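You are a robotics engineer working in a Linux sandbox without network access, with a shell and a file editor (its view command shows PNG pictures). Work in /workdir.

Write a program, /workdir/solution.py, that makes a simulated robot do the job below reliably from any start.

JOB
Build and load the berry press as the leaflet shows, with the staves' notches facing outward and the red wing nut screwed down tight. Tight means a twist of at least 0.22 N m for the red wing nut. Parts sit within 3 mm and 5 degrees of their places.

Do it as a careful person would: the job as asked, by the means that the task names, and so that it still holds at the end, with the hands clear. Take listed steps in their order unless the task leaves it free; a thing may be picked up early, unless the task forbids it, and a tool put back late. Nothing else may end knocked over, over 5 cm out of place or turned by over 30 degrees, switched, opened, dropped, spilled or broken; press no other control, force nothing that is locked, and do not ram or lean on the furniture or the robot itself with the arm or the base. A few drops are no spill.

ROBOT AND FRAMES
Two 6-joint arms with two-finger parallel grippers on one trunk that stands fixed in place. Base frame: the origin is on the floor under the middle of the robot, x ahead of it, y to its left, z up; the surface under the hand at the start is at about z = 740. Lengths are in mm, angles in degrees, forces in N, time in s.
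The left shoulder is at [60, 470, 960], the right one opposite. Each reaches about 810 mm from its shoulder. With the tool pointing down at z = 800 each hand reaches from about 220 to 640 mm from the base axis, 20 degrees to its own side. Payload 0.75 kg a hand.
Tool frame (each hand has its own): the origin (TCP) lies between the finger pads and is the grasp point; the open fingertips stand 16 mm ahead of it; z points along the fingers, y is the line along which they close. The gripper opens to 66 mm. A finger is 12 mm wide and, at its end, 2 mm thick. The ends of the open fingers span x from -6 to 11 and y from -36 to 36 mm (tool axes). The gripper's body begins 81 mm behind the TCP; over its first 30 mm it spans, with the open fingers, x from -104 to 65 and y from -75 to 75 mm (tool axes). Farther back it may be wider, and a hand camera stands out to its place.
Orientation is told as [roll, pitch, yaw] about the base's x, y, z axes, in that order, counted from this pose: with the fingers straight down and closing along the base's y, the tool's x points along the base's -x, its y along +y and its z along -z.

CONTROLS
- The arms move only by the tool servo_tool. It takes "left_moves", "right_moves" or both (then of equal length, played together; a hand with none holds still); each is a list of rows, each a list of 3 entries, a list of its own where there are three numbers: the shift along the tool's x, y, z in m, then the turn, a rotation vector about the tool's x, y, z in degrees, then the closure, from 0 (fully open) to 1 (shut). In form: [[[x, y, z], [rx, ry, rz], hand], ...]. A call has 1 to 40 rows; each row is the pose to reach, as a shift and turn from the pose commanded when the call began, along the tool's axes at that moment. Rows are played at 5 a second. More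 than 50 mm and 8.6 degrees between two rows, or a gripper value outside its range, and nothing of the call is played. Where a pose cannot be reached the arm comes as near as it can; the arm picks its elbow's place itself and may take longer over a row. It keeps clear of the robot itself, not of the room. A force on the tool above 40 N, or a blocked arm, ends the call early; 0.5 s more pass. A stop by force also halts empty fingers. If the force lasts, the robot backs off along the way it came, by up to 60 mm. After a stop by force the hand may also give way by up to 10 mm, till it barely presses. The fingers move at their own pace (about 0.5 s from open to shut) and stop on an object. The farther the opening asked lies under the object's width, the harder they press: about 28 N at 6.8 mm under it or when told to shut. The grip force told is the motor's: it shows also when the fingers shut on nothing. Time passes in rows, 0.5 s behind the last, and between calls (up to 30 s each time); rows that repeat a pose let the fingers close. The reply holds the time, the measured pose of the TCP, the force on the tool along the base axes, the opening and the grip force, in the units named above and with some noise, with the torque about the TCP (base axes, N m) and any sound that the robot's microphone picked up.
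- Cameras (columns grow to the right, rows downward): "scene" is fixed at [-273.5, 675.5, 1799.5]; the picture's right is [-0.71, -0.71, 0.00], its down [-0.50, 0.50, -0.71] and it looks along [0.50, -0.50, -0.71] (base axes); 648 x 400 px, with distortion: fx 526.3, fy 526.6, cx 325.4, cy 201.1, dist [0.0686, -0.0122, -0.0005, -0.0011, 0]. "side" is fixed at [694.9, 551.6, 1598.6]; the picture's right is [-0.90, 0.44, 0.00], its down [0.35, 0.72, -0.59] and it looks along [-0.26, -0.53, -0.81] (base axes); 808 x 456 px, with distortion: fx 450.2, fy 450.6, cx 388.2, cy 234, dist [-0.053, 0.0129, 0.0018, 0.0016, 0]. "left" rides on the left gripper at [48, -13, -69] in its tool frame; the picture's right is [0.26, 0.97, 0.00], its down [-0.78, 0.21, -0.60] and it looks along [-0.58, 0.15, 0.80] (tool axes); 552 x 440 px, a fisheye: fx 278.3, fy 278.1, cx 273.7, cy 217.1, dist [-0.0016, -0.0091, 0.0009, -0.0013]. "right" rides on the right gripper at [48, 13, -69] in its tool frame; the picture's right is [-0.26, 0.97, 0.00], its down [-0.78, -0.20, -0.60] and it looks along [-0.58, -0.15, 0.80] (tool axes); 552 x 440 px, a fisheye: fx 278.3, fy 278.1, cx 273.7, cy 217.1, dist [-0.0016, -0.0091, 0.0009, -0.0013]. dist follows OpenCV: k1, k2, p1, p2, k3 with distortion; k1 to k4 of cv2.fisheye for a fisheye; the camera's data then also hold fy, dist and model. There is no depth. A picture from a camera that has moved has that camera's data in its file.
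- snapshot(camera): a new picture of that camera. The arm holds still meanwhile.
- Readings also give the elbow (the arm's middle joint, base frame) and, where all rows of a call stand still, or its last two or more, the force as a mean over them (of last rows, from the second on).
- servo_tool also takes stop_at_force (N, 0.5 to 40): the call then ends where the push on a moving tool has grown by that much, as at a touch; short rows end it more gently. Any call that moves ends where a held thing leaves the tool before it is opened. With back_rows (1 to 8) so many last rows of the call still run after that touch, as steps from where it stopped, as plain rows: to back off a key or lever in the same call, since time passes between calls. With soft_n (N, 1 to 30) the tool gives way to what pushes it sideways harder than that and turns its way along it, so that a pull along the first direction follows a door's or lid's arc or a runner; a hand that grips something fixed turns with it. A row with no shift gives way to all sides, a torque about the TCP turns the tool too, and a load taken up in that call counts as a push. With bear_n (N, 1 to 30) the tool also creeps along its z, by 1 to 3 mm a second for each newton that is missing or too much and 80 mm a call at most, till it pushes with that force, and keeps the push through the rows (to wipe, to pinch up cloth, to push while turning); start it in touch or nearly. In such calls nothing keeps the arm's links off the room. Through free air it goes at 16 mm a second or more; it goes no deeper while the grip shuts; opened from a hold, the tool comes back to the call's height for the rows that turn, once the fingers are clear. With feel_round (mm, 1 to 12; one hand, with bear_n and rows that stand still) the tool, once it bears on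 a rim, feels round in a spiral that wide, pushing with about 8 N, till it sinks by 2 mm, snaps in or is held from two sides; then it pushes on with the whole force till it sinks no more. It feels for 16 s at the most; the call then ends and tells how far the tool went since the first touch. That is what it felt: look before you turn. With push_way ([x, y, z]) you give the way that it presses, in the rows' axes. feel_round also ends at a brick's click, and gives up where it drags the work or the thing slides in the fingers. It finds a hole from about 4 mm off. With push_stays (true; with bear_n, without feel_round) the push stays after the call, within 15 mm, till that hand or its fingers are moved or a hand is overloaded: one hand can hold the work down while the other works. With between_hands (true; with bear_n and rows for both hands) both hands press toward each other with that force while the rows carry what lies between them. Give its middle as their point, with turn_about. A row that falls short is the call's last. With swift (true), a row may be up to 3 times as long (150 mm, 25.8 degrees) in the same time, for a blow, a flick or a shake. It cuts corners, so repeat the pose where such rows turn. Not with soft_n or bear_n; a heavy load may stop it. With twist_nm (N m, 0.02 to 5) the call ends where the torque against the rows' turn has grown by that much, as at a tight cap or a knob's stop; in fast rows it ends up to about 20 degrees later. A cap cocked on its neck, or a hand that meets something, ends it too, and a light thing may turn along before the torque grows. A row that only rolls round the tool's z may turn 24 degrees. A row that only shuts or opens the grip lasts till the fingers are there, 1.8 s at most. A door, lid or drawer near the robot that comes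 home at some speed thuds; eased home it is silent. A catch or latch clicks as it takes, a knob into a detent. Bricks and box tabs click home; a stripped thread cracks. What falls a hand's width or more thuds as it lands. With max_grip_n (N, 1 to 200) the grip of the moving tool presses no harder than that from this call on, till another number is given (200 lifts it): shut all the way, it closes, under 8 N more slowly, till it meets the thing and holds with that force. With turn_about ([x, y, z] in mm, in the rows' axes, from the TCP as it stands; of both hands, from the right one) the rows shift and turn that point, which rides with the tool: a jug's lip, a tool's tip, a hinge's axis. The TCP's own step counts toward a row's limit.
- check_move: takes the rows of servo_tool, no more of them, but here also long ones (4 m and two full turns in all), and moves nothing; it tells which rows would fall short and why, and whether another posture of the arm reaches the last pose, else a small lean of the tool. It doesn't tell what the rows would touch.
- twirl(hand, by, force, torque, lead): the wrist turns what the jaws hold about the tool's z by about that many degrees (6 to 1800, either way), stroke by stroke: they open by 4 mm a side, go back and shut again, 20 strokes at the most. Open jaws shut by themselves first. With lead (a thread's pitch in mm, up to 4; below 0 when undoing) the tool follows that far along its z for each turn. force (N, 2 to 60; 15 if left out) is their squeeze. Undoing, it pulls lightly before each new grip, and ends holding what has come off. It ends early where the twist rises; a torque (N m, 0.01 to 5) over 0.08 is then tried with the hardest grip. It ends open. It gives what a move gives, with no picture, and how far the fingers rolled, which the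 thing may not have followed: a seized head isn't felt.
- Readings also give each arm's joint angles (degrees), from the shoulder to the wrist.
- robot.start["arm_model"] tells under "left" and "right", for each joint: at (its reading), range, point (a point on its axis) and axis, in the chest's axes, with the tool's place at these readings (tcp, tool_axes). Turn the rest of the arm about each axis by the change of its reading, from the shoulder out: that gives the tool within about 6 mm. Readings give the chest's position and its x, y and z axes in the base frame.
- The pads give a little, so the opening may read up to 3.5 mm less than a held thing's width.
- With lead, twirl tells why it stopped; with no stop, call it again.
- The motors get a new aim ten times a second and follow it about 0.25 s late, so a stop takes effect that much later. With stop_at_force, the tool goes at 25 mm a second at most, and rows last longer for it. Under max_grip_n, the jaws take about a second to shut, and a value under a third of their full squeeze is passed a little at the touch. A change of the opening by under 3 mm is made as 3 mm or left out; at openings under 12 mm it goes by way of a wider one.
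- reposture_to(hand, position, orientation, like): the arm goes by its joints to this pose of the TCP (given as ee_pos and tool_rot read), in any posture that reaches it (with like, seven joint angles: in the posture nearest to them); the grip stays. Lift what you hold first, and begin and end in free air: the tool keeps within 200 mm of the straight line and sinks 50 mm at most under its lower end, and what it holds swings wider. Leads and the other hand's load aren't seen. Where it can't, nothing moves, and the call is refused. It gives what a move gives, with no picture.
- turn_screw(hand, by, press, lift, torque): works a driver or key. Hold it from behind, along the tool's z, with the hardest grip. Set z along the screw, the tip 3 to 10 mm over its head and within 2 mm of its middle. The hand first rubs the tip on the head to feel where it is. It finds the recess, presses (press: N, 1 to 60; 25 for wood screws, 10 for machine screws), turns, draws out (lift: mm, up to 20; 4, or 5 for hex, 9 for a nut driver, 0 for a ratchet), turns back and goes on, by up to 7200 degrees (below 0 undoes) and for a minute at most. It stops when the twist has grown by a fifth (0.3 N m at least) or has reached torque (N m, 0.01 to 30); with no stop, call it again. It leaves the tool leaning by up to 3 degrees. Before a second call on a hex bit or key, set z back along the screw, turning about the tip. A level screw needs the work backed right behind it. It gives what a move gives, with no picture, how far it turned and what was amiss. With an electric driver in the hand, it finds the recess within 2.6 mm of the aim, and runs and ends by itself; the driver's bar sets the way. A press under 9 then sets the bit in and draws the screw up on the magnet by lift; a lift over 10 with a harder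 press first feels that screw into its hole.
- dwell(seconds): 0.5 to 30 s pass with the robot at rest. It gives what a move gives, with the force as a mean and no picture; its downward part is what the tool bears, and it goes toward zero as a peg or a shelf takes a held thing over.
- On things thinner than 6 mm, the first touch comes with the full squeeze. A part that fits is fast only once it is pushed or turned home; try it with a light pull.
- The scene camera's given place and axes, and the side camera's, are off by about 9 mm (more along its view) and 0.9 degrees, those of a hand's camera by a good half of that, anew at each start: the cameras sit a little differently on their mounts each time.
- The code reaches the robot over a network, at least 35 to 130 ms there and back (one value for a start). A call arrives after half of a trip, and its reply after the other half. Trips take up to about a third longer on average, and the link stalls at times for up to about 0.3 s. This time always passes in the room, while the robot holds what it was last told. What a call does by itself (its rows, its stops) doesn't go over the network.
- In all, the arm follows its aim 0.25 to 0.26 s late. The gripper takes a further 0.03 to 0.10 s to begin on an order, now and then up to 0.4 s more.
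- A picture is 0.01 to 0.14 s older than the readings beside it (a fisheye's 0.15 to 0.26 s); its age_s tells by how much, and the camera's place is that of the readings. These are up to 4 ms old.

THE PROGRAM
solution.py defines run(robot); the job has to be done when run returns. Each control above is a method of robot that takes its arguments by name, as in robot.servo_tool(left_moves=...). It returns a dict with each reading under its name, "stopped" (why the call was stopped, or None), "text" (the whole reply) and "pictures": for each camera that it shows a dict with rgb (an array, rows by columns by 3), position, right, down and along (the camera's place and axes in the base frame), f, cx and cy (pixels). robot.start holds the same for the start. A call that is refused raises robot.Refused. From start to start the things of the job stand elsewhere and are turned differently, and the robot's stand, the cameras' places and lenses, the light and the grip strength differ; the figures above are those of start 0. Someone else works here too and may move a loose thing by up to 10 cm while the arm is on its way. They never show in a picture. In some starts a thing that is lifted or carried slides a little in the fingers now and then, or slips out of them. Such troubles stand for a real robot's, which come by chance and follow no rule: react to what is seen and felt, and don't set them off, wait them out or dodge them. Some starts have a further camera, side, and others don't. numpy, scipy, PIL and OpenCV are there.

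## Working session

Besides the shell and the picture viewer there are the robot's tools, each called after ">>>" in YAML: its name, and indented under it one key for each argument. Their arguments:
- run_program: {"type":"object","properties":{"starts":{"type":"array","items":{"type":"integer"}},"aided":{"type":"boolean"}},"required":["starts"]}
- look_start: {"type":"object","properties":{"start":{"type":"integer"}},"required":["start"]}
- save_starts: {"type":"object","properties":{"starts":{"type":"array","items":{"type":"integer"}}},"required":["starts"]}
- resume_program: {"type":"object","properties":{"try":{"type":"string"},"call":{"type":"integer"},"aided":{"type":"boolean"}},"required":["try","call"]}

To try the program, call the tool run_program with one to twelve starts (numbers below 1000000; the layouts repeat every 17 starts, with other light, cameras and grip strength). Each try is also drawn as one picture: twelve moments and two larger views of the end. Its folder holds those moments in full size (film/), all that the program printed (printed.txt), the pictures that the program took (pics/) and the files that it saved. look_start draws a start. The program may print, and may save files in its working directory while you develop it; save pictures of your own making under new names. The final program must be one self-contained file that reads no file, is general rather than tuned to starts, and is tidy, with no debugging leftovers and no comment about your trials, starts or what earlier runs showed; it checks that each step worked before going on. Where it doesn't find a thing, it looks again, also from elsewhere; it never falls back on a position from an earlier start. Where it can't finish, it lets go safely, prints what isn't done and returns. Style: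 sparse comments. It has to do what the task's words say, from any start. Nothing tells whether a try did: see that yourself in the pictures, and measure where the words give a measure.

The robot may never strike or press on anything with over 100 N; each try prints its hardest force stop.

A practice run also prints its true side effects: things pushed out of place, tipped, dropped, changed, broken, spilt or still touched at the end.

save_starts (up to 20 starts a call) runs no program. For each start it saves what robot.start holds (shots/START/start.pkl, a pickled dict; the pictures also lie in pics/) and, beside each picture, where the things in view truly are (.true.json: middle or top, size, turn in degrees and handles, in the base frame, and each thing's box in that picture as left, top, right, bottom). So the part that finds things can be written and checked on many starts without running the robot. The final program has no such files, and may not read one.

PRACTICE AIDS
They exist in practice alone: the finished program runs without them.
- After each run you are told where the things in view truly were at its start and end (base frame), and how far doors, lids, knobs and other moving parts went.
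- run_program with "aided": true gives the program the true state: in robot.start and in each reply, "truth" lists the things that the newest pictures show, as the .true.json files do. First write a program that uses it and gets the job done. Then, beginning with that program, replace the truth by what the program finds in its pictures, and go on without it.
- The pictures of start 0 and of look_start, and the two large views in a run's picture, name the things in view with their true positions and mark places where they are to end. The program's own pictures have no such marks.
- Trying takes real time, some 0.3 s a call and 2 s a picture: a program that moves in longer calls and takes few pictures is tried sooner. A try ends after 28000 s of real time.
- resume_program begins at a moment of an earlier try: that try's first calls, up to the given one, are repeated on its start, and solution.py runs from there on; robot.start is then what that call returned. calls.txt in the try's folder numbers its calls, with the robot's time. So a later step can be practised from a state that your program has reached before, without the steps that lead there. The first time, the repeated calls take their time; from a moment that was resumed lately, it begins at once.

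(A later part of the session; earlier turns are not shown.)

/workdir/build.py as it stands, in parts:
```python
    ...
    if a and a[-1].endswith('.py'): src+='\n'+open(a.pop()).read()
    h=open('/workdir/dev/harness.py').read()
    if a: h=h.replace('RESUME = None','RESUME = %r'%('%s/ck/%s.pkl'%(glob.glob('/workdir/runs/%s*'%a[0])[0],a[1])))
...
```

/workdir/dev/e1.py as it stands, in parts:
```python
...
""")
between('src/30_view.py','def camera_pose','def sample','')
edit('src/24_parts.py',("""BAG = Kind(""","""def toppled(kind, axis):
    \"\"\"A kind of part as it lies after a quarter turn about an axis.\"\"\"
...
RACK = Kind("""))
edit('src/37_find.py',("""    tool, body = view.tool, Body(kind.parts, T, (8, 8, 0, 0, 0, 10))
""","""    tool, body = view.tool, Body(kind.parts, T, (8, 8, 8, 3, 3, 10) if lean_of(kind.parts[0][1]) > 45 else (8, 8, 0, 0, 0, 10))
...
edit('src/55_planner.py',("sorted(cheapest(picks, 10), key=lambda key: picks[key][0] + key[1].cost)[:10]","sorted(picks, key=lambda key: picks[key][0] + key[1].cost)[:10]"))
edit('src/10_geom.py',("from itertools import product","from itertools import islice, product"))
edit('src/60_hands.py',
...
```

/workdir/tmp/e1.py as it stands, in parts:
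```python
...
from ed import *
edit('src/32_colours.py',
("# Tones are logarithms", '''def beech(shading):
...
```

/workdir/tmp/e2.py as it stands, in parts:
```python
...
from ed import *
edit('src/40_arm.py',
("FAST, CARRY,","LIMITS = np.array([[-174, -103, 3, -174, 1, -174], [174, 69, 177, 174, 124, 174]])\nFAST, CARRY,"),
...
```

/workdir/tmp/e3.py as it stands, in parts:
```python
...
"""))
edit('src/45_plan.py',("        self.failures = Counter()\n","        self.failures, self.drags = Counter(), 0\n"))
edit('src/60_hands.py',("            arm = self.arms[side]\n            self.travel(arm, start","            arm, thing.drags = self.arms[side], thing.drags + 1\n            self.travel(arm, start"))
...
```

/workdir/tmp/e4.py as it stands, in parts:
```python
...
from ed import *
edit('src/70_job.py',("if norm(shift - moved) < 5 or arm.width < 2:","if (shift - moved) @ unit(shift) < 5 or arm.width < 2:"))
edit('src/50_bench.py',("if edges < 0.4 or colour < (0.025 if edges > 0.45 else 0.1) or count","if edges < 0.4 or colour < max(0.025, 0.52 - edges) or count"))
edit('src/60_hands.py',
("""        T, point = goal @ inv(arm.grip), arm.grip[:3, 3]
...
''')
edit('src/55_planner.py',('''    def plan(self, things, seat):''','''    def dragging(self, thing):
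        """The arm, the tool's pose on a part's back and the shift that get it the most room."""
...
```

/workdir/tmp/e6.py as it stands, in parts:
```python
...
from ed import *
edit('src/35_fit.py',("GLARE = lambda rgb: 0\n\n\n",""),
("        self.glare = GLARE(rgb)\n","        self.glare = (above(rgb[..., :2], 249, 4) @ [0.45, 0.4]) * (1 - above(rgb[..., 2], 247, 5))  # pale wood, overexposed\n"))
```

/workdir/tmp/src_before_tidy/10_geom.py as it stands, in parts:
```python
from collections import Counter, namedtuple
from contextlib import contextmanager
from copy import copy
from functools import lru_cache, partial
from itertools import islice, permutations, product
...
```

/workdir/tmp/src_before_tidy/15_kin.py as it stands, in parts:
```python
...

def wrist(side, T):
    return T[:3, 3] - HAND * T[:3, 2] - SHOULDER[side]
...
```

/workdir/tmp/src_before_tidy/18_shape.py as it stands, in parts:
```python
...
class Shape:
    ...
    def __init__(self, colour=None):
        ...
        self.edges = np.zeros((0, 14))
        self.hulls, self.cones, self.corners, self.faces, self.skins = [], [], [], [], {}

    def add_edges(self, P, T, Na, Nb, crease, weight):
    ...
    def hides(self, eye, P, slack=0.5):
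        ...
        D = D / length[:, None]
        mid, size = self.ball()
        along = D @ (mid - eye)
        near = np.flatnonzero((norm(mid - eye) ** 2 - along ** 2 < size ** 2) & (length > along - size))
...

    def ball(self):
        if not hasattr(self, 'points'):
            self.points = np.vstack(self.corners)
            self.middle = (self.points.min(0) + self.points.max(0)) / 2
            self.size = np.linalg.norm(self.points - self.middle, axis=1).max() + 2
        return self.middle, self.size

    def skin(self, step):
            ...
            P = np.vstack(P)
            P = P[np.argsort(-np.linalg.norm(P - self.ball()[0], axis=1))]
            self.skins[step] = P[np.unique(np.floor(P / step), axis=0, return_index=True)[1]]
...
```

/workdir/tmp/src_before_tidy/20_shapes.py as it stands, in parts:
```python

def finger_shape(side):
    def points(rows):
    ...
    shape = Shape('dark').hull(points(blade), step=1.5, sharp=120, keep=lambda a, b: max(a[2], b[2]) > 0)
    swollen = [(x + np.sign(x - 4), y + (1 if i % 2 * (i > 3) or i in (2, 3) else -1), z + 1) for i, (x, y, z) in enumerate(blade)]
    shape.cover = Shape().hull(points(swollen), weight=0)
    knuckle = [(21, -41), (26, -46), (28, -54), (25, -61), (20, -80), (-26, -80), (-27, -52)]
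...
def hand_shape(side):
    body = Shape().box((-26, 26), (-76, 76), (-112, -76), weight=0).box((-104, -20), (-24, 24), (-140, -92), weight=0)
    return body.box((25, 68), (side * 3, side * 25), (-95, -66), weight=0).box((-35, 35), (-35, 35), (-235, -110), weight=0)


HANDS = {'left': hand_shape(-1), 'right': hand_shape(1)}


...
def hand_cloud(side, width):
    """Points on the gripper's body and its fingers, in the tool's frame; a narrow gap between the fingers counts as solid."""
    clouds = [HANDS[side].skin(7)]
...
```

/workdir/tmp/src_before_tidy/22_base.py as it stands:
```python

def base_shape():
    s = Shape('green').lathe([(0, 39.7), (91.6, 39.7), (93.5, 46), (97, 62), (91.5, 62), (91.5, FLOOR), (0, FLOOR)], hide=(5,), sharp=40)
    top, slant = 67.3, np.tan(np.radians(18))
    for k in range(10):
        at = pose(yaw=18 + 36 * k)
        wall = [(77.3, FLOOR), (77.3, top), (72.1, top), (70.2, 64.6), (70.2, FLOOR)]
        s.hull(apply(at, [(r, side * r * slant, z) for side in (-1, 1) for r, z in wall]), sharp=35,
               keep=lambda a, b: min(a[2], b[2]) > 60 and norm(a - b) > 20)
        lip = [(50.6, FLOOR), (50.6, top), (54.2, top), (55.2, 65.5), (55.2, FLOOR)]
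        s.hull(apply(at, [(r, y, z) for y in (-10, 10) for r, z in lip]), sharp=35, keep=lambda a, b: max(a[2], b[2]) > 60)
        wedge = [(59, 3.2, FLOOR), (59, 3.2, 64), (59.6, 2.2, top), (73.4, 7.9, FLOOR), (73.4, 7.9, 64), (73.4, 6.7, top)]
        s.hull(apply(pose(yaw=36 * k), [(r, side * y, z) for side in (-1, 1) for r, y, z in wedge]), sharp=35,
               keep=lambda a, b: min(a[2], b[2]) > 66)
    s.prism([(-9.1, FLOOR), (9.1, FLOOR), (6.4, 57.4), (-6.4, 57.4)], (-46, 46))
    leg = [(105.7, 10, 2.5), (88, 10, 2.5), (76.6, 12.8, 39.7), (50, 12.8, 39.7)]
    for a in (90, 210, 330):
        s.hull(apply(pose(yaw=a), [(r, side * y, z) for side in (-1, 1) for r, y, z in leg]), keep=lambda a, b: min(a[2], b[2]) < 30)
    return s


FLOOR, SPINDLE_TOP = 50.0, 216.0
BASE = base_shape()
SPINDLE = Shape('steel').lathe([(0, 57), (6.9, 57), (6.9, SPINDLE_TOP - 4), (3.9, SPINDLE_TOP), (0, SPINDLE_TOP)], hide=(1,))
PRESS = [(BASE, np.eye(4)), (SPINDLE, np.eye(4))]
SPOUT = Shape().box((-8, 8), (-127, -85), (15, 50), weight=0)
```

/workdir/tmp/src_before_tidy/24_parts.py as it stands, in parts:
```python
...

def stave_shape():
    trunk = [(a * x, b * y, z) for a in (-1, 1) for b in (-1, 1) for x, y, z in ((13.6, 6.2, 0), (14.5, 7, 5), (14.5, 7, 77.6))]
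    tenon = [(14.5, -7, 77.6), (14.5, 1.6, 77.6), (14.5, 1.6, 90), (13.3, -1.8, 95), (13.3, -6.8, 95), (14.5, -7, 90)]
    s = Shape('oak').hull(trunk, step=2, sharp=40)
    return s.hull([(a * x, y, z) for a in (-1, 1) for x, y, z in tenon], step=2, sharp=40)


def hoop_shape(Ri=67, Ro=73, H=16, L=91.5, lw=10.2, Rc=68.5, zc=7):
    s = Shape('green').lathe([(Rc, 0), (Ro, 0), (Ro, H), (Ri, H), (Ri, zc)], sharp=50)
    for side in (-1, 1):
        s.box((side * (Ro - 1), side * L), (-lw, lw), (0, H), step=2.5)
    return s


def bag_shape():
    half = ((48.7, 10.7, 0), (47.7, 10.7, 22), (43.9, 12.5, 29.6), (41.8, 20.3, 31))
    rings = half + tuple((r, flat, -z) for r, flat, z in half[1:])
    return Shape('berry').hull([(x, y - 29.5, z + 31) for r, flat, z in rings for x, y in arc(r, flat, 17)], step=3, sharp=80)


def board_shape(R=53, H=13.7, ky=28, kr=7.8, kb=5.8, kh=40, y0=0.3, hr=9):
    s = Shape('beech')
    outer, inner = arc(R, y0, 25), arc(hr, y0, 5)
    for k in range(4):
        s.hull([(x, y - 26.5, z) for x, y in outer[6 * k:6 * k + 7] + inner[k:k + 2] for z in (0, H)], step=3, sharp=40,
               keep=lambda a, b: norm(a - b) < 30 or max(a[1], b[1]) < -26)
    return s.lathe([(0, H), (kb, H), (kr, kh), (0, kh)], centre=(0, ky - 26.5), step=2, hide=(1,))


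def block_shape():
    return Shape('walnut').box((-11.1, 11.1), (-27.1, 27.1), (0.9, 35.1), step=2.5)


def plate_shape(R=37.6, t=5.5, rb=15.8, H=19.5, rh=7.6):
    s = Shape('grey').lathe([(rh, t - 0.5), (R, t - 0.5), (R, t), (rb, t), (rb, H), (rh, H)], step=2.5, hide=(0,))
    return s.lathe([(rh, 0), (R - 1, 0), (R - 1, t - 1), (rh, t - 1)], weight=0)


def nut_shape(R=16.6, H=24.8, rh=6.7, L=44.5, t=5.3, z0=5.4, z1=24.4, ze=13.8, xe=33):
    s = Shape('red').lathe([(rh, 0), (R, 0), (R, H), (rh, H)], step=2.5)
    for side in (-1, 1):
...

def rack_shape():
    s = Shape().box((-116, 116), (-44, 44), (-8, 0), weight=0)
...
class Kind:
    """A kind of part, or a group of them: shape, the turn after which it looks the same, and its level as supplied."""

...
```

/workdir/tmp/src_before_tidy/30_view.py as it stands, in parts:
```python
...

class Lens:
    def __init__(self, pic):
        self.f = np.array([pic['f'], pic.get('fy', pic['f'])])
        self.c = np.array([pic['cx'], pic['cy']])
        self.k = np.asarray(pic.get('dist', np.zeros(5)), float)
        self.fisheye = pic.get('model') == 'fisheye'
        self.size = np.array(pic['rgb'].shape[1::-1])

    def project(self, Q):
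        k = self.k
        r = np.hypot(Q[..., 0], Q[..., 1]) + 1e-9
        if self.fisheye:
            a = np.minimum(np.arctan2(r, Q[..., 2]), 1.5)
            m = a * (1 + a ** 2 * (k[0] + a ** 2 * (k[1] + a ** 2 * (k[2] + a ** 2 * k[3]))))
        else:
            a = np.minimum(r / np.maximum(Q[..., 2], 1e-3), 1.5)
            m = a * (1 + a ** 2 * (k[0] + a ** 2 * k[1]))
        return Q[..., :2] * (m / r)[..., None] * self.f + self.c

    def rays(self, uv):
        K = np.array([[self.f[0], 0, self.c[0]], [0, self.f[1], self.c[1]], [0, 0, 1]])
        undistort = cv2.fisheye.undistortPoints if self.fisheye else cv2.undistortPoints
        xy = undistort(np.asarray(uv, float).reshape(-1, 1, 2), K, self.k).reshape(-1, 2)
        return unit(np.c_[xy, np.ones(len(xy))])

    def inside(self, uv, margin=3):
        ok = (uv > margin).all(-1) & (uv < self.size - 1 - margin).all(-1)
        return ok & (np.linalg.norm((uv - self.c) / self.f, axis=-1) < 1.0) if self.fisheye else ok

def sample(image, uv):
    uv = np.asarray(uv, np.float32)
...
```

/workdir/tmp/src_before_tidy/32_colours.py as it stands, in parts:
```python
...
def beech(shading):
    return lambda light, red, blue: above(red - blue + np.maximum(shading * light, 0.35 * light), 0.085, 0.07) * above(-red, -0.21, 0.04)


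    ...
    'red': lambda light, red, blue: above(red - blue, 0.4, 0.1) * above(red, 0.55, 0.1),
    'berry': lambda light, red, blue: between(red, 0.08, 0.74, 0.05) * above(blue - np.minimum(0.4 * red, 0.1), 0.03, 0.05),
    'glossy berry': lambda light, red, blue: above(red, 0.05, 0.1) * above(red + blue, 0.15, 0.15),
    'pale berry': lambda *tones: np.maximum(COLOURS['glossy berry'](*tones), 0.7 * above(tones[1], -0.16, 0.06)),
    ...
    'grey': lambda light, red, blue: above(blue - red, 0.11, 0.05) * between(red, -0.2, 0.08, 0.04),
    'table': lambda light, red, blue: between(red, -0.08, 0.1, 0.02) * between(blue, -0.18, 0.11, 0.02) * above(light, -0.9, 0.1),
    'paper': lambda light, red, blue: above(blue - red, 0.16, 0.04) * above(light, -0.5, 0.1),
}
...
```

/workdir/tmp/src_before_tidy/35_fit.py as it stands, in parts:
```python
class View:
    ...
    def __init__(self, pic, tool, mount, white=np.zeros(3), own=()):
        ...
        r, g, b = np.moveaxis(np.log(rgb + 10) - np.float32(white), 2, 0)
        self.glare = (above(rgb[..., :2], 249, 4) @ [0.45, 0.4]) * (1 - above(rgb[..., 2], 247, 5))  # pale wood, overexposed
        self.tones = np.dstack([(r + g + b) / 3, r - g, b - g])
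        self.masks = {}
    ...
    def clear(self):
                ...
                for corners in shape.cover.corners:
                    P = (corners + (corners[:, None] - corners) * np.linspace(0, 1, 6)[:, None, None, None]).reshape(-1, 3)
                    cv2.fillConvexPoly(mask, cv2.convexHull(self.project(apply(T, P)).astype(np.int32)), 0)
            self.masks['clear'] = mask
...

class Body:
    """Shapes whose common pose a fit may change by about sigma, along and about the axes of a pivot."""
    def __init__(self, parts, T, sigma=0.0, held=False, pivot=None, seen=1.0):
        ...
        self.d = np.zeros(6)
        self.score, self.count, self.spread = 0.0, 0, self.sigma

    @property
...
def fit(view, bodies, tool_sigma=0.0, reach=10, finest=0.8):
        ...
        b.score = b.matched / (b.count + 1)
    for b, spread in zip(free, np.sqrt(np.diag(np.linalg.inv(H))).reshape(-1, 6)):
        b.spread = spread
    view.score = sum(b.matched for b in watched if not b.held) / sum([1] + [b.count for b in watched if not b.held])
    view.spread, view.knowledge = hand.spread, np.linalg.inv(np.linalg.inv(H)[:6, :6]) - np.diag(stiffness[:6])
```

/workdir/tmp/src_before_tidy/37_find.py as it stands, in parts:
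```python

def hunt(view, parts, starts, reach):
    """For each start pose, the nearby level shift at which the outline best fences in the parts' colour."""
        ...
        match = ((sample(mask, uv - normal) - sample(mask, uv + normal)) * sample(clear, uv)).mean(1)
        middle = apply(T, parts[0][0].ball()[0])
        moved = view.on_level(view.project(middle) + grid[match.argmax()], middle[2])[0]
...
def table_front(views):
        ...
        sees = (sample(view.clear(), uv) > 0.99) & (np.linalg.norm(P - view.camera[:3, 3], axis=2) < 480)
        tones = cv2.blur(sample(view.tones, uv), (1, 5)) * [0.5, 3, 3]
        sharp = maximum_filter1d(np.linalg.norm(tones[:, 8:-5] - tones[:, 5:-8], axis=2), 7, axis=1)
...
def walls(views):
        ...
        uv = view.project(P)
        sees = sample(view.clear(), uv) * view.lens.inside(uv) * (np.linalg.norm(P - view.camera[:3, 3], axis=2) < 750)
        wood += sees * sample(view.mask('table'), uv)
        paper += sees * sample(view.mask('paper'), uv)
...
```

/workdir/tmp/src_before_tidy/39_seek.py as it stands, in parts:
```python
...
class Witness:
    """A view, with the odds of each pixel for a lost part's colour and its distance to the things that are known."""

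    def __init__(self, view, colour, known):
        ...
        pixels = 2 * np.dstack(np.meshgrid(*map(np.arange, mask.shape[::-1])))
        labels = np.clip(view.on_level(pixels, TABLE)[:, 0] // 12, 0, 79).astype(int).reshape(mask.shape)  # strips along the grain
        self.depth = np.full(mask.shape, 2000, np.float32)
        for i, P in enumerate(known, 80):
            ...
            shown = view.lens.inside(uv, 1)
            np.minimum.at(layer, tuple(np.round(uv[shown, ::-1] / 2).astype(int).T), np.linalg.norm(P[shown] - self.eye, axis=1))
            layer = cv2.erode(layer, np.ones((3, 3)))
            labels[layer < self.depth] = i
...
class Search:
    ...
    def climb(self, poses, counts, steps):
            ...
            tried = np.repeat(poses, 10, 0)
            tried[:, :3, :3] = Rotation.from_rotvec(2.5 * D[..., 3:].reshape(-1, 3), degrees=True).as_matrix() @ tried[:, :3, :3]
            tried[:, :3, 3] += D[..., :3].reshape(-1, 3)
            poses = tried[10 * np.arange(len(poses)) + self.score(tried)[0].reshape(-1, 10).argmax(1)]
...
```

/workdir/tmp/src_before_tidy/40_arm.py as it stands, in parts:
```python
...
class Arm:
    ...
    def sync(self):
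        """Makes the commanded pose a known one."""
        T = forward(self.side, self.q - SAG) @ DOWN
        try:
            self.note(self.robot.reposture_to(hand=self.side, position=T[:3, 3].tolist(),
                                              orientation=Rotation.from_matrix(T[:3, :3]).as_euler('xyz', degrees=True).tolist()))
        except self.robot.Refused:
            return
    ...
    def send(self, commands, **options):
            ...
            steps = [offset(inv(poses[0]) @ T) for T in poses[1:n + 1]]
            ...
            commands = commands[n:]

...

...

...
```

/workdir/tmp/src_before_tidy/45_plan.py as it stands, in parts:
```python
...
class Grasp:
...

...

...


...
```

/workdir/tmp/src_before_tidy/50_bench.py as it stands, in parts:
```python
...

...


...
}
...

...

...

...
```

```bash
cd /workdir && python3 build.py final && cp solution.py tmp/before_tidy.py && cat > tmp/tidy1.py <<'EOF'
import sys; sys.path.insert(0,'/workdir/dev')
from ed import edit, between

edit('src/10_geom.py', ("from collections import Counter, namedtuple\n", '''"""Builds and loads the berry press: pulp bags, staves, hoop, half boards, blocks, plate and wing nut.

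The parts are found by fitting their shapes to the hand cameras' pictures. Each is looked at before it is
taken, over its seat and after it is let go. Lengths are in mm, angles in degrees; poses are 4 x 4 matrices.
"""
from collections import Counter, namedtuple
'''))

edit('src/18_shape.py',
("        self.hulls, self.cones, self.corners, self.faces, self.skins = [], [], [], [], {}\n",
 "        self.hulls, self.cones, self.corners, self.faces, self.skins = [], [], [], [], {}\n"),
("        mid, size = self.ball()\n", "        mid, size = self.ball\n"),
("""    def ball(self):
        if not hasattr(self, 'points'):
            self.points = np.vstack(self.corners)
            self.middle = (self.points.min(0) + self.points.max(0)) / 2
            self.size = np.linalg.norm(self.points - self.middle, axis=1).max() + 2
        return self.middle, self.size
""", """    @cached_property
    def ball(self):
        points = np.vstack(self.corners)
        middle = (points.min(0) + points.max(0)) / 2
        return middle, np.linalg.norm(points - middle, axis=1).max() + 2
"""),
("self.ball()[0]", "self.ball[0]"))
edit('src/10_geom.py', ("from functools import lru_cache, partial", "from functools import cached_property, lru_cache, partial"))
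edit('src/37_find.py', ("parts[0][0].ball()[0]", "parts[0][0].ball[0]"),
("""        tones = cv2.blur""", """        tones = cv2.blur"""),
("""        sees = sample(view.clear(), uv) * view.lens.inside(uv) * (np.linalg.norm(P - view.camera[:3, 3], axis=2) < 750)
""","""        near = np.linalg.norm(P - view.camera[:3, 3], axis=2) < 750
        sees = sample(view.clear(), uv) * view.lens.inside(uv) * near
"""))

edit('src/20_shapes.py',
("""def finger_shape(side):""", """# ---------------------------------------------------------------- the hands and the parts

def finger_shape(side):"""),
("""    swollen = [(x + np.sign(x - 4), y + (1 if i % 2 * (i > 3) or i in (2, 3) else -1), z + 1) for i, (x, y, z) in enumerate(blade)]
""", """    swollen = [(x + np.sign(x - 4), y + out, z + 1) for (x, y, z), out in zip(blade, (-1, -1, 1, 1, -1, 1, -1, 1))]
"""),
("""    body = Shape().box((-26, 26), (-76, 76), (-112, -76), weight=0).box((-104, -20), (-24, 24), (-140, -92), weight=0)
    return body.box((25, 68), (side * 3, side * 25), (-95, -66), weight=0).box((-35, 35), (-35, 35), (-235, -110), weight=0)
""", """    body = Shape()
    for box in (((-26, 26), (-76, 76), (-112, -76)), ((-104, -20), (-24, 24), (-140, -92)),
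                ((25, 68), (side * 3, side * 25), (-95, -66)), ((-35, 35), (-35, 35), (-235, -110))):
        body.box(*box, weight=0)
    return body
"""),
('''"""Points on the gripper's body and its fingers, in the tool's frame; a narrow gap between the fingers counts as solid."""''',
 '''"""Points on the gripper in the tool's frame; a narrow gap between the fingers counts as solid."""'''))

between('src/22_base.py', "def base_shape", None, '''def base_shape():
    """The dish with its ten sockets, its rib along x and its three legs."""
    dish = [(0, 39.7), (91.6, 39.7), (93.5, 46), (97, 62), (91.5, 62), (91.5, FLOOR), (0, FLOOR)]
    s, top, spread = Shape('green').lathe(dish, hide=(5,), sharp=40), 67.3, np.tan(np.radians(18))
    wall = [(77.3, FLOOR), (77.3, top), (72.1, top), (70.2, 64.6), (70.2, FLOOR)]
    lip = [(50.6, FLOOR), (50.6, top), (54.2, top), (55.2, 65.5), (55.2, FLOOR)]
    wedge = [(59, 3.2, FLOOR), (59, 3.2, 64), (59.6, 2.2, top), (73.4, 7.9, FLOOR), (73.4, 7.9, 64), (73.4, 6.7, top)]
    for a in range(0, 360, 36):
        s.hull(apply(pose(yaw=a + 18), [(r, side * r * spread, z) for side in (-1, 1) for r, z in wall]), sharp=35,
               keep=lambda a, b: min(a[2], b[2]) > 60 and norm(a - b) > 20)
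        s.hull(apply(pose(yaw=a + 18), [(r, y, z) for y in (-10, 10) for r, z in lip]), sharp=35,
               keep=lambda a, b: max(a[2], b[2]) > 60)
        s.hull(apply(pose(yaw=a), [(r, side * y, z) for side in (-1, 1) for r, y, z in wedge]), sharp=35,
               keep=lambda a, b: min(a[2], b[2]) > 66)
    s.prism([(-9.1, FLOOR), (9.1, FLOOR), (6.4, 57.4), (-6.4, 57.4)], (-46, 46))
    leg = [(105.7, 10, 2.5), (88, 10, 2.5), (76.6, 12.8, 39.7), (50, 12.8, 39.7)]
    for a in (90, 210, 330):
        s.hull(apply(pose(yaw=a), [(r, side * y, z) for side in (-1, 1) for r, y, z in leg]),
               keep=lambda a, b: min(a[2], b[2]) < 30)
    return s


FLOOR, SPINDLE_TOP = 50.0, 216.0
BASE = base_shape()
SPINDLE = Shape('steel').lathe([(0, 57), (6.9, 57), (6.9, SPINDLE_TOP - 4), (3.9, SPINDLE_TOP), (0, SPINDLE_TOP)],
                               hide=(1,))
PRESS = [(BASE, np.eye(4)), (SPINDLE, np.eye(4))]
SPOUT = Shape().box((-8, 8), (-127, -85), (15, 50), weight=0)
''')

between('src/24_parts.py', "def stave_shape", "def rack_shape", '''def stave_shape():
    """The notch is at the top, on the +y side."""
    corners = (13.6, 6.2, 0), (14.5, 7, 5), (14.5, 7, 77.6)
    trunk = [(a * x, b * y, z) for a in (-1, 1) for b in (-1, 1) for x, y, z in corners]
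    tenon = [(14.5, -7, 77.6), (14.5, 1.6, 77.6), (14.5, 1.6, 90), (13.3, -1.8, 95), (13.3, -6.8, 95), (14.5, -7, 90)]
    s = Shape('oak').hull(trunk, step=2, sharp=40)
    return s.hull([(a * x, y, z) for a in (-1, 1) for x, y, z in tenon], step=2, sharp=40)


def hoop_shape():
    s = Shape('green').lathe([(68.5, 0), (73, 0), (73, 16), (67, 16), (67, 7)], sharp=50)
    for side in (-1, 1):
        s.box((side * 72, side * 91.5), (-10.2, 10.2), (0, 16), step=2.5)
    return s


def bag_shape():
    half = ((48.7, 10.7, 0), (47.7, 10.7, 22), (43.9, 12.5, 29.6), (41.8, 20.3, 31))
    rings = half + tuple((r, flat, -z) for r, flat, z in half[1:])
    points = [(x, y - 29.5, z + 31) for r, flat, z in rings for x, y in arc(r, flat, 17)]
    return Shape('berry').hull(points, step=3, sharp=80)


def board_shape():
    s, outer, inner, thickness = Shape('beech'), arc(53, 0.3, 25), arc(9, 0.3, 5), 13.7
    for k in range(4):
        sector = outer[6 * k:6 * k + 7] + inner[k:k + 2]
        s.hull([(x, y - 26.5, z) for x, y in sector for z in (0, thickness)], step=3, sharp=40,
               keep=lambda a, b: norm(a - b) < 30 or max(a[1], b[1]) < -26)
    knob = [(0, thickness), (5.8, thickness), (7.8, 40), (0, 40)]
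    return s.lathe(knob, centre=(0, 1.5), step=2, hide=(1,))


def block_shape():
    return Shape('walnut').box((-11.1, 11.1), (-27.1, 27.1), (0.9, 35.1), step=2.5)


def plate_shape():
    top = [(7.6, 5), (37.6, 5), (37.6, 5.5), (15.8, 5.5), (15.8, 19.5), (7.6, 19.5)]
    underside = [(7.6, 0), (36.6, 0), (36.6, 4.5), (7.6, 4.5)]
    return Shape('grey').lathe(top, step=2.5, hide=(0,)).lathe(underside, weight=0)


def nut_shape():
    s = Shape('red').lathe([(6.7, 0), (16.6, 0), (16.6, 24.8), (6.7, 24.8)], step=2.5)
    wing = (14, 5.4), (33, 5.4), (44.5, 13.8), (44.5, 24.4), (14, 24.4)
    for side in (-1, 1):
        s.hull([(side * x, y, z) for y in (-5.3, 5.3) for x, z in wing], step=2.5, sharp=50)
    return s


''')
edit('src/24_parts.py',
('''    """A kind of part, or a group of them: shape, the turn after which it looks the same, and its level as supplied."""''',
 '''    """A kind of part or group: its shape, the turn after which it looks the same, and its level as supplied."""'''))

between('src/30_view.py', "class Lens", "def sample", '''class Lens:
    """A hand camera's fisheye."""

    def __init__(self, pic):
        self.f = np.array([pic['f'], pic.get('fy', pic['f'])])
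        self.c = np.array([pic['cx'], pic['cy']])
        self.k = np.asarray(pic['dist'], float)
        self.size = np.array(pic['rgb'].shape[1::-1])

    def project(self, Q):
        k = self.k
        r = np.hypot(Q[..., 0], Q[..., 1]) + 1e-9
        a = np.minimum(np.arctan2(r, Q[..., 2]), 1.5)
        m = a * (1 + a ** 2 * (k[0] + a ** 2 * (k[1] + a ** 2 * (k[2] + a ** 2 * k[3]))))
        return Q[..., :2] * (m / r)[..., None] * self.f + self.c

    def rays(self, uv):
        K = np.array([[self.f[0], 0, self.c[0]], [0, self.f[1], self.c[1]], [0, 0, 1]])
        xy = cv2.fisheye.undistortPoints(np.asarray(uv, float).reshape(-1, 1, 2), K, self.k).reshape(-1, 2)
        return unit(np.c_[xy, np.ones(len(xy))])

    def inside(self, uv, margin=3):
        framed = (uv > margin).all(-1) & (uv < self.size - 1 - margin).all(-1)
        return framed & (np.linalg.norm((uv - self.c) / self.f, axis=-1) < 1.0)


''')
edit('src/32_colours.py',
("""    return lambda light, red, blue: above(red - blue + np.maximum(shading * light, 0.35 * light), 0.085, 0.07) * above(-red, -0.21, 0.04)
""", """    return lambda light, red, blue: (above(red - blue + np.maximum(shading * light, 0.35 * light), 0.085, 0.07)
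                                     * above(-red, -0.21, 0.04))
"""),
("""    'berry': lambda light, red, blue: between(red, 0.08, 0.74, 0.05) * above(blue - np.minimum(0.4 * red, 0.1), 0.03, 0.05),
""", """    'berry': lambda light, red, blue: (between(red, 0.08, 0.74, 0.05)
                                       * above(blue - np.minimum(0.4 * red, 0.1), 0.03, 0.05)),
"""),
("""    'table': lambda light, red, blue: between(red, -0.08, 0.1, 0.02) * between(blue, -0.18, 0.11, 0.02) * above(light, -0.9, 0.1),
""", """    'table': lambda light, red, blue: (between(red, -0.08, 0.1, 0.02) * between(blue, -0.18, 0.11, 0.02)
                                       * above(light, -0.9, 0.1)),
"""))
edit('src/35_fit.py',
("""        self.glare = (above(rgb[..., :2], 249, 4) @ [0.45, 0.4]) * (1 - above(rgb[..., 2], 247, 5))  # pale wood, overexposed
""", """        self.glare = (above(rgb[..., :2], 249, 4) @ [0.45, 0.4]) * (1 - above(rgb[..., 2], 247, 5))  # overexposed wood
"""),
("""                    P = (corners + (corners[:, None] - corners) * np.linspace(0, 1, 6)[:, None, None, None]).reshape(-1, 3)
""", """                    P = np.linspace(corners, corners[:, None], 6).reshape(-1, 3)
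"""),
("        self.score, self.count, self.spread = 0.0, 0, self.sigma\n", "        self.score = self.count = self.matched = 0.0\n"),
("""    for b, spread in zip(free, np.sqrt(np.diag(np.linalg.inv(H))).reshape(-1, 6)):
        b.spread = spread
""", ""),
("    view.spread, view.knowledge = hand.spread, np.linalg.inv(", "    view.knowledge = np.linalg.inv("),
("class Body:", "# ---------------------------------------------------------------- fitting shapes to pictures\n\nclass Body:"))
edit('src/37_find.py', ("def hunt(", "# ---------------------------------------------------------------- finding things\n\ndef hunt("))
edit('src/39_seek.py',
('''    """A view, with the odds of each pixel for a lost part's colour and its distance to the things that are known."""''',
 '''    """A view, with each pixel's odds for a lost part's colour and its distance to the things that are known."""'''),
("""        labels = np.clip(view.on_level(pixels, TABLE)[:, 0] // 12, 0, 79).astype(int).reshape(mask.shape)  # strips along the grain
""", """        strips = view.on_level(pixels, TABLE)[:, 0] // 12  # along the table's grain
        labels = np.clip(strips, 0, 79).astype(int).reshape(mask.shape)
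"""),
("""            np.minimum.at(layer, tuple(np.round(uv[shown, ::-1] / 2).astype(int).T), np.linalg.norm(P[shown] - self.eye, axis=1))
""", """            cells = tuple(np.round(uv[shown, ::-1] / 2).astype(int).T)
            np.minimum.at(layer, cells, np.linalg.norm(P[shown] - self.eye, axis=1))
"""),
("""            tried[:, :3, :3] = Rotation.from_rotvec(2.5 * D[..., 3:].reshape(-1, 3), degrees=True).as_matrix() @ tried[:, :3, :3]
""", """            turns = Rotation.from_rotvec(2.5 * D[..., 3:].reshape(-1, 3), degrees=True).as_matrix()
            tried[:, :3, :3] = turns @ tried[:, :3, :3]
"""))
edit('src/40_arm.py',
("""        T = forward(self.side, self.q - SAG) @ DOWN
        try:
            self.note(self.robot.reposture_to(hand=self.side, position=T[:3, 3].tolist(),
                                              orientation=Rotation.from_matrix(T[:3, :3]).as_euler('xyz', degrees=True).tolist()))
""", """        T = forward(self.side, self.q - SAG) @ DOWN
        angles = Rotation.from_matrix(T[:3, :3]).as_euler('xyz', degrees=True)
        try:
            self.note(self.robot.reposture_to(hand=self.side, position=T[:3, 3].tolist(), orientation=angles.tolist()))
"""),
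("""            self.play([[(d[:3] / 1000).tolist(), d[3:].tolist(), self.closure] for d in steps], commands[n - 1], **options)
""", """            rows = [[(d[:3] / 1000).tolist(), d[3:].tolist(), self.closure] for d in steps]
            self.play(rows, commands[n - 1], **options)
"""),
("""        rows = [[[0, 0, 0], [0, 0, float(a)], self.closure] for a in np.linspace(0, angle / calls, int(abs(angle) / calls / pace) + 2)[1:]]
        for _ in range(calls):
            self.play(rows, self.command + [0, 0, 0, 0, 0, angle / calls], **options)
""", """        share = angle / calls
        angles = np.linspace(0, share, int(abs(share) / pace) + 2)[1:]
        rows = [[[0, 0, 0], [0, 0, float(a)], self.closure] for a in angles]
        for _ in range(calls):
            self.play(rows, self.command + [0, 0, 0, 0, 0, share], **options)
"""),
("""        d = change(start, goal)
        steps = np.linspace(0, 1, int(norm(d[:3]) / 12) + 2)[1:]
        return [joints(self.side, shifted(pose(*start[:3, 3]) @ turn(d[3:] * s) @ pose(*-start[:3, 3]) @ start, d[:3] * s))
                for s in steps]
""", """        d, pivot = change(start, goal), pose(*start[:3, 3])
        steps = np.linspace(0, 1, int(norm(d[:3]) / 12) + 2)[1:]
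        return [joints(self.side, pivot @ motion(d * s) @ inv(pivot) @ start) for s in steps]
"""),
("max(fits, key=lambda f: f[0])[1]", "max(fits, key=first)[1]"))
EOF
python3 tmp/tidy1.py && python3 build.py final
```

```text
2452 lines
2477 lines
```

```bash
cd /workdir && cat > tmp/tidy2.py <<'EOF'
import sys; sys.path.insert(0,'/workdir/dev')
from ed import edit, between

edit('src/45_plan.py',
("""    def __init__(self, point, yaw, tilt, width, slack=12.0, cost=0.0, pad=(4, 0, 8), aside=(0, 0, 0), roll=0, skew=0 * EX):
""", """    def __init__(self, point, yaw, tilt, width, slack=12.0, cost=0.0,
                 pad=(4, 0, 8), aside=(0, 0, 0), roll=0, skew=0 * EX):
"""),
('''    """Grasps from all round a closing axis, the fingertips that far past points of a part; closing turns it out of a skew."""''',
 '''    """Grasps from all round a closing axis, the tips that far past some sites; closing turns a part out of a skew."""'''),
("""        ways = [Grasp(site, yaw, tilt, width, 9 + min(norm(skew) / 2, 9), cost + norm(skew) / 8, (4, 0, 16 - depth), roll=roll + flip, skew=skew)
                for skew in (0 * EX, *skews)]
""", """        ways = [Grasp(site, yaw, tilt, width, 9 + min(norm(skew) / 2, 9), cost + norm(skew) / 8,
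                      pad=(4, 0, 16 - depth), roll=roll + flip, skew=skew) for skew in (0 * EX, *skews)]
"""),
("""[-5, 4]) + pinches(BAG, 'y', 37,""", """[-5, 4])
    + pinches(BAG, 'y', 37,"""),
("""# A part is taken at `start` and set down at `goal`; `relay` is the pose and grasp at which the other hand takes it over.""",
 """# A part is taken at `start` and set down at `goal`; at `relay`, a pose and a grasp, the other hand takes it over."""),
("""        return sum(2 * n / (1 + sum(gap(other.entry, grasp.entry)) / 25) for (hand, other), n in self.failures.items() if hand == side)
""", """        return sum(2 * n / (1 + sum(gap(other.entry, grasp.entry)) / 25)
                   for (hand, other), n in self.failures.items() if hand == side)
"""),
('''    """What it costs to have the fingers open at a pose, come there from behind and rise from there; inf if it can't be."""
    leaning, stretch = slant(side, T, opening), norm(wrist(side, shifted(T, rise * EZ)))
    if leaning == np.inf or stretch > REACH or not reachable(side, T) or not reachable(side, T @ pose(z=-BACK), REACH + BACK):
        return np.inf
''', '''    """What it costs to come to a pose from behind with open fingers and to rise from there; inf if it can't be."""
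    leaning, stretch = slant(side, T, opening), norm(wrist(side, shifted(T, rise * EZ)))
    if leaning == np.inf or stretch > REACH:
        return np.inf
    if not reachable(side, T) or not reachable(side, T @ pose(z=-BACK), REACH + BACK):
        return np.inf
'''),
("""        Q = np.vstack([np.linspace(a, b, int(np.abs((b - a) * [3, 3, 3, 1, 1, 0.5]).max() / 6) + 2) for a, b in zip(Q, Q[1:])])
""", """        Q = np.vstack([np.linspace(a, b, int(np.abs((b - a) * [3, 3, 3, 1, 1, 0.5]).max() / 6) + 2)
                       for a, b in zip(Q, Q[1:])])
"""))

edit('src/50_bench.py',
("""    def __init__(self, kind, at, depth, stages, aside=(0, 0), mouth=(0, 0), narrow=False, fall=0.0, proud=4.0, play=None):
""", """    def __init__(self, kind, at, depth, stages, aside=(0, 0), mouth=(0, 0),
                 narrow=False, fall=0.0, proud=4.0, play=None):
"""),
("""        return bool(d[2] > self.proud or d[3] > 12 or (abs(d[4]) > 3.3 and self.kind is not STAVE) or (self.play and norm(d[:2]) > self.play))
""", """        turned, astray = abs(d[4]) > 3.3 and self.kind is not STAVE, self.play and norm(d[:2]) > self.play
        return bool(d[2] > self.proud or d[3] > 12 or turned or astray)
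"""),
("""    BLOCK: [Seat(BLOCK, pose(yaw=a) @ pose(x=24, z=LOAD + 13.7), 27, [17, 6], (10, 0), (2, 0), play=2.0) for a in (0, 180)],
""", """    BLOCK: [Seat(BLOCK, pose(yaw=a) @ pose(x=24, z=LOAD + 13.7), 27, [17, 6], (10, 0), (2, 0), play=2.0)
            for a in (0, 180)],
"""),
("""SWEEPS = ([(-5, 250, -5), (25, 250, -5), (55, 270, -5), (55, 470, 8), (25, 470, 8), (-5, 470, 8)],
          [(-20, 380, 0), (10, 360, 0), (40, 360, 0), (70, 400, 0), (40, 520, 15), (10, 520, 15), (10, 210, -15), (40, 210, -15)])
""", """SWEEPS = (  # outlooks: angle inward and distance from the shoulder, and the hand's tilt
    [(-5, 250, -5), (25, 250, -5), (55, 270, -5), (55, 470, 8), (25, 470, 8), (-5, 470, 8)],
    [(-20, 380, 0), (10, 360, 0), (40, 360, 0), (70, 400, 0), (40, 520, 15), (10, 520, 15),
     (10, 210, -15), (40, 210, -15)],
)
"""),
("""        return Witness(arm.view(), colour, [press] + [t.points() for t in self.things + self.fixtures if t.kind is not HEAP])
""", """        known = [t.points() for t in self.things + self.fixtures if t.kind is not HEAP]
        return Witness(arm.view(), colour, [press] + known)
"""),
("""        tours += [([(arm, self.outlook(side, *place)) for place in sweep], 1200) for sweep in SWEEPS for side, arm in self.arms.items()]
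""", """        tours += [([(arm, self.outlook(side, *place)) for place in sweep], 1200)
                  for sweep in SWEEPS for side, arm in self.arms.items()]
"""),
("""            hints = [b.T[:3, 3] for b in bodies[:1]] + list(leads(witnesses, self.places(p, reach), kind.radius)) if reach else []
""", """            if not reach:
                continue
            hints = [b.T[:3, 3] for b in bodies[:1]] + list(leads(witnesses, self.places(p, reach), kind.radius))
"""),
("""        side, relief = min(SHOULDER, key=lambda side: norm(p - SHOULDER[side])), self.relief()
        goals = []
        for aslant in (-90, -45, 0, 45, 90):
            points = [np.array([-60, 0, height]) for height in (110, 150, 190)]
            ways = [lean_to_reach(side, pose(*p, heading(p - SHOULDER[side]) + aslant) @ pose(*point) @ DOWN, point) for point in points]
            goals += [T for T in ways if rate(side, T, OPEN, relief, 0) < np.inf and relief.room(apply(T, hand_cloud(side, OPEN))) > 7][:1]
        return self.arms[side], goals
""", """        side, relief, goals = nearer(p), self.relief(), []
        points = [np.array([-60, 0, height]) for height in (110, 150, 190)]
        for aslant in (-90, -45, 0, 45, 90):
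            frame = pose(*p, heading(p - SHOULDER[side]) + aslant)
            ways = [lean_to_reach(side, frame @ pose(*point) @ DOWN, point) for point in points]
            goals += [T for T in ways if rate(side, T, OPEN, relief, 0) < np.inf
                      and relief.room(apply(T, hand_cloud(side, OPEN))) > 7][:1]
        return self.arms[side], goals
"""),
("        side = min(SHOULDER, key=lambda side: norm(p - SHOULDER[side]))\n", "        side = nearer(p)\n"),
("""        kind, places, middle = thing.kind, self.places(p, max(42, thing.kind.radius)).reshape(-1, 3), pose(*thing.kind.middle)
""", """        kind = thing.kind
        places, middle = self.places(p, max(42, kind.radius)).reshape(-1, 3), pose(*kind.middle)
"""),
("""        for T in search.variants(search.best(places)) + [T @ middle for T in hunches if norm((T[:3, 3] - p)[:2]) < 50][:2]:
""", """        hunches = [T @ middle for T in hunches if norm((T[:3, 3] - p)[:2]) < 50]
        for T in search.variants(search.best(places)) + hunches[:2]:
"""),
("""            fits.append((np.average(scores, weights=counts), search.score((probe.T @ middle)[None])[1][0], counts.sum(), probe.T))
""", """            colour = search.score((probe.T @ middle)[None])[1][0]
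            fits.append((np.average(scores, weights=counts), colour, counts.sum(), probe.T))
"""),
("""            view, body = arm.view(pic), Body(PRESS + load, (found[1] if found else self.base) @ pose(yaw=spin), (8, 8, 0, 0, 0, 3))
""", """            start = (found[1] if found else self.base) @ pose(yaw=spin)
            view, body = arm.view(pic), Body(PRESS + load, start, (8, 8, 0, 0, 0, 3))
"""),
("""        kept, slid = (Body(arm.held.kind.parts, arm.grip, share * play, held=True, pivot=arm.grasp.pads) for share in (0.25, 1))
""", """        kept, slid = (Body(arm.held.kind.parts, arm.grip, share * play, held=True, pivot=arm.grasp.pads)
                      for share in (0.25, 1))
"""),
('''        """Fits the press and the doubted things to a picture, and to a new one the held part; returns the view and the bodies."""
        fresh, view, doubts = not view, view or arm.view(), doubts or {}
        view.masks.update({colour: view.mask(shade) for colour, shade in (ON_PRESS if press or arm.held else ON_TABLE).items()})
''', '''        """Fits the press and the doubted things to a picture, and the held part to a new one; gives view and bodies."""
        fresh, view, doubts = not view, view or arm.view(), doubts or {}
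        shades = ON_PRESS if press or arm.held else ON_TABLE
        view.masks.update({colour: view.mask(shade) for colour, shade in shades.items()})
'''),
("""                bodies[thing] = Body(thing.kind.parts, thing.T, doubts.get(thing, 0), pivot=middle, seen=thing in doubts)
""", """                sigma = doubts.get(thing, 0)
                bodies[thing] = Body(thing.kind.parts, thing.T, sigma, pivot=middle, seen=thing in doubts)
"""),
('''"""Measures where the hand is over the press, searching round the expected place; False if the press isn't there."""''',
 '''"""Measures where the hand is over the press, searching round the expected place; False if it isn't there."""'''))

edit('src/15_kin.py', ("def wrist(side, T):", """def nearer(p):
    return min(SHOULDER, key=lambda side: norm(p - SHOULDER[side]))


def wrist(side, T):"""))

edit('src/55_planner.py',
("""        period, rest, skin = kind.period if rest is None else 360, np.eye(4) if rest is None else rest, kind.shape.skin(4)
        cloud = np.vstack([skin, apply(rest, skin)]) * [1, 1, 0]
""", """        period, rest = (kind.period, np.eye(4)) if rest is None else (360, rest)
        cloud = np.vstack([kind.shape.skin(4), apply(rest, kind.shape.skin(4))]) * [1, 1, 0]
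"""),
("""    def lifts(self, thing, side, relief):""", """    @staticmethod
    def lifts(thing, side, relief):"""),
("""            finishes = {g: g.cost + min(slant(side, pose(z=TABLE) @ rest @ g.T, g.opening) + extra for rest, extra in feet)
                        for g in RIGHTING[kind] if lifts}
            for rest, extra in feet + lying:
                bare, enough = pose(z=TABLE) @ rest, len(options) + 100
                usable = least({g: cost + slant(side, bare @ g.T, g.opening) for g, (cost, _) in lifts.items()}, 10)
                onward = least({g: cost + slant(side, bare @ g.entry, g.opening) for g, cost in finishes.items() if extra is None}, 12)
                for goal in islice(self.spots(kind, relief, order, rest=rest), 400 if usable and (onward or extra is not None) else 0):
                    ends = {g: lifts[g][0] + rate(side, goal @ g.T, g.opening, relief, clearance(None)) for g in usable}
                    then = extra
                    if onward and min(ends.values()) < np.inf:
                        then = 4 + min(finishes[g] + rate(side, goal @ g.entry, g.opening, relief, clearance(None)) for g in onward)
                    options += [(ends[g] + then, Move(thing, self.arms[side], g, lifts[g][1], goal)) for g in least(ends, 10)]
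""", """            finishes = {g: g.cost + min(slant(side, table @ rest @ g.T, g.opening) + extra for rest, extra in feet)
                        for g in RIGHTING[kind] if lifts}
            for rest, extra in feet + lying:
                bare, enough = table @ rest, len(options) + 100
                usable = least({g: cost + slant(side, bare @ g.T, g.opening) for g, (cost, _) in lifts.items()}, 10)
                onward = least({g: cost + slant(side, bare @ g.entry, g.opening)
                                for g, cost in finishes.items() if extra is None}, 12)
                if not usable or (extra is None and not onward):
                    continue
                for goal in islice(self.spots(kind, relief, order, rest=rest), 400):
                    ends = {g: lifts[g][0] + rate(side, goal @ g.T, g.opening, relief, LIFT) for g in usable}
                    then = extra
                    if onward and min(ends.values()) < np.inf:
                        then = 4 + min(finishes[g] + rate(side, goal @ g.entry, g.opening, relief, LIFT)
                                       for g in onward)
                    options += [(ends[g] + then, Move(thing, self.arms[side], g, lifts[g][1], goal))
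                                for g in least(ends, 10)]
"""),
("""        kind, relief, options = thing.kind, self.relief(thing), []
        feet =""", """        kind, relief, table, options = thing.kind, self.relief(thing), pose(z=TABLE), []
        feet ="""),
("""                gaps = {g: hand.query(apply(g.entry, hand_cloud(other, g.opening)[::2]), distance_upper_bound=30)[0].min() for g in GRASPS[kind]}
                fits = {g: g.cost + 60 / min(room, 30) + thing.distrust(other, g) for g, room in gaps.items() if room > 10}
                for grasp in least(fits, 5):
                    for T in meetings(kind, side, hold, grasp):
                        cost = rate(side, T @ hold.T, hold.opening, relief, 40) + rate(other, T @ grasp.T, grasp.opening, relief, 40)
                        move = Move(thing, self.arms[side], hold, lifts[hold][1], lifts[hold][1], None, (T, grasp))
                        options += [(cost + lifts[hold][0] + fits[grasp] + T[2, 3] / 70, move)] * int(cost < np.inf)
        for cost, move in sorted(options, key=first)[:60]:
            T, grasp = move.relay
            hands = [(side, T @ g.T, g.opening) for side, g in zip(sorted(SHOULDER, key=move.arm.side.__ne__), (move.grasp, grasp))]
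            if relief.room(apply(T, kind.shape.skin(4))) >= 12 and all(unhindered(*pair) for pair in permutations(hands)):
                log(""", """                (taking, start), fits = lifts[hold], {}
                for g in GRASPS[kind]:
                    room = hand.query(apply(g.entry, hand_cloud(other, g.opening)[::2]), distance_upper_bound=30)[0]
                    if room.min() > 10:
                        fits[g] = g.cost + 60 / min(room.min(), 30) + thing.distrust(other, g)
                for grasp in least(fits, 5):
                    for T in meetings(kind, side, hold, grasp):
                        hands = (side, T @ hold.T, hold.opening), (other, T @ grasp.T, grasp.opening)
                        cost = taking + fits[grasp] + T[2, 3] / 70 + sum(rate(*h, relief, 40) for h in hands)
                        move = Move(thing, self.arms[side], hold, start, start, None, (T, grasp))
                        options += [(cost, T, hands, move)] * int(cost < np.inf)
        for cost, T, hands, move in sorted(options, key=first)[:60]:
            if relief.room(apply(T, kind.shape.skin(4))) >= 12 and unhindered(*hands) and unhindered(*hands[::-1]):
                log("""),
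("""                options.append((cost + 20 * crowds[i] + norm(top - middle) / 5, (self.arms[side], touch, tracks[i][-1])))
""", """                cost += 20 * crowds[i] + norm(top - middle) / 5
                options.append((cost, (self.arms[side], touch, tracks[i][-1])))
"""),
("""            awkward = [t for t in things if picks[t] and min(cost + key[1].cost * 9 for key, (cost, _) in picks[t].items()) > 9]
""", """            awkward = [t for t in things
                       if picks[t] and min(cost + key[1].cost * 9 for key, (cost, _) in picks[t].items()) > 9]
"""),
("""        ends = self.holds(kind, self.base @ seat.at, relief, clearance(seat), partial(station, period=15) if kind is NUT else station)
""", """        how = partial(station, period=15) if kind is NUT else station
        ends = self.holds(kind, self.base @ seat.at, relief, clearance(seat), how)
"""),
("""                cost = picks[thing][key][0] + places[key][0] + key[1].cost + then + thing.distrust(*key)
                options.append((cost, Move(thing, self.arms[key[0]], key[1], picks[thing][key][1], places[key][1], there)))
""", """                (side, grasp), (taking, start), (placing, goal) = key, picks[thing][key], places[key]
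                cost = taking + placing + grasp.cost + then + thing.distrust(side, grasp)
                options.append((cost, Move(thing, self.arms[side], grasp, start, goal, there)))
"""),
("""        for thing in things:
            pair(thing, ends, 0, seat)""", """
        for thing in things:
            pair(thing, ends, 0, seat)"""),
("""                onward = min(station(side, kind, T, grasp, relief, rise)[0] + ends[side, grasp][0] + grasp.cost for side, grasp in late)
                if onward < np.inf:
                    places = {key: station(key[0], kind, T, key[1], relief, rise) for key in (picks[thing] if there else early)}
                    pair(thing, {key: place for key, place in places.items() if place[0] < np.inf}, onward + extra, there)
""", """                onward = extra + min(station(side, kind, T, grasp, relief, rise)[0] + ends[side, grasp][0] + grasp.cost
                                     for side, grasp in late)
                if onward < np.inf:
                    places = {(side, grasp): station(side, kind, T, grasp, relief, rise)
                              for side, grasp in (picks[thing] if there else early)}
                    pair(thing, {key: place for key, place in places.items() if place[0] < np.inf}, onward, there)
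"""),
('''"""The next move toward filling a seat: thing, arm, grasp, the thing's pose, its goal and the seat there."""''',
 '''"""The next move toward filling a seat with one of some things: to the seat itself, or to a halt."""'''),
("        home = SHOULDER[min(SHOULDER, key=lambda side: norm(thing.T[:3, 3] - SHOULDER[side]))]\n", "        home = SHOULDER[nearer(thing.T[:3, 3])]\n"),
("""def clearance(seat):
    \"\"\"How far a part has to rise to be free.\"\"\"
    return seat.depth + 5 if seat else 20
""", """LIFT = 20.0


def clearance(seat):
    \"\"\"How far a part has to rise to be free.\"\"\"
    return seat.depth + 5 if seat else LIFT
"""))
for f in ('src/55_planner.py','src/60_hands.py'):
    p='/workdir/'+f; s=open(p).read().replace('clearance(None)','LIFT'); open(p,'w').write(s)

edit('src/60_hands.py',
("""        mates = [t for t in self.of(kind) if norm(t.T[:3, 3] - thing.T[:3, 3]) < 110 and bool(t.seat) == bool(thing.seat)]
        doubt = (1.5, 1.5, 0.5, 1, 1, 3) if thing.seat else (1.5, 1.5, 0, 1, 1, 2) if kind is STAVE else (6, 6, 0, 0, 0, 6)
""", """        mates = [t for t in self.of(kind)
                 if norm(t.T[:3, 3] - thing.T[:3, 3]) < 110 and bool(t.seat) == bool(thing.seat)]
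        loose = (1.5, 1.5, 0, 1, 1, 2) if kind is STAVE else (6, 6, 0, 0, 0, 6)
        doubt = (1.5, 1.5, 0.5, 1, 1, 3) if thing.seat else loose
"""),
('''"""Brings the held part to rest just over the mouth of its seat; returns the tool pose under it at the goal's level."""''',
 '''"""Brings the held part to rest just over its seat's mouth; returns the tool pose at the goal's level."""'''))

edit('src/70_job.py',
("""            goal, rise = min((goal @ pose(yaw=a) for a in range(0, 360, kind.period)), key=lambda G: gap(G, T)[1]), NUDGE + 5 * thing.jammed
""", """            goal = min((goal @ pose(yaw=a) for a in range(0, 360, kind.period)), key=lambda G: gap(G, T)[1])
            rise = NUDGE + 5 * thing.jammed
"""),
("""                    arm.move(shifted(arm.tool, self.relief(arm.held).drop(apply(arm.tool @ arm.grip, arm.held.kind.shape.skin(4))) * -EZ), CREEP)
""", """                    load = apply(arm.tool @ arm.grip, arm.held.kind.shape.skin(4))
                    arm.move(shifted(arm.tool, -self.relief(arm.held).drop(load) * EZ), CREEP)
"""),
("        arm = min(self.arms.values(), key=lambda arm: norm((self.base[:3, 3] - SHOULDER[arm.side])[:2]))\n", "        arm = self.arms[nearer(self.base[:3, 3])]\n"),
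("max(fits, key=lambda f: f[0])", "max(fits, key=first)"))
EOF
python3 tmp/tidy2.py && python3 build.py final && awk 'length($0)>120 {print NR": "length($0)": "$0}' solution.py; python3 dev/names.py
```

```text
2527 lines
801: 121:     """How near a thing may stand: a little behind the last edge across the table that is neither a seam nor a shadow."""
undefined []
unused ['run', 'squeeze']
```

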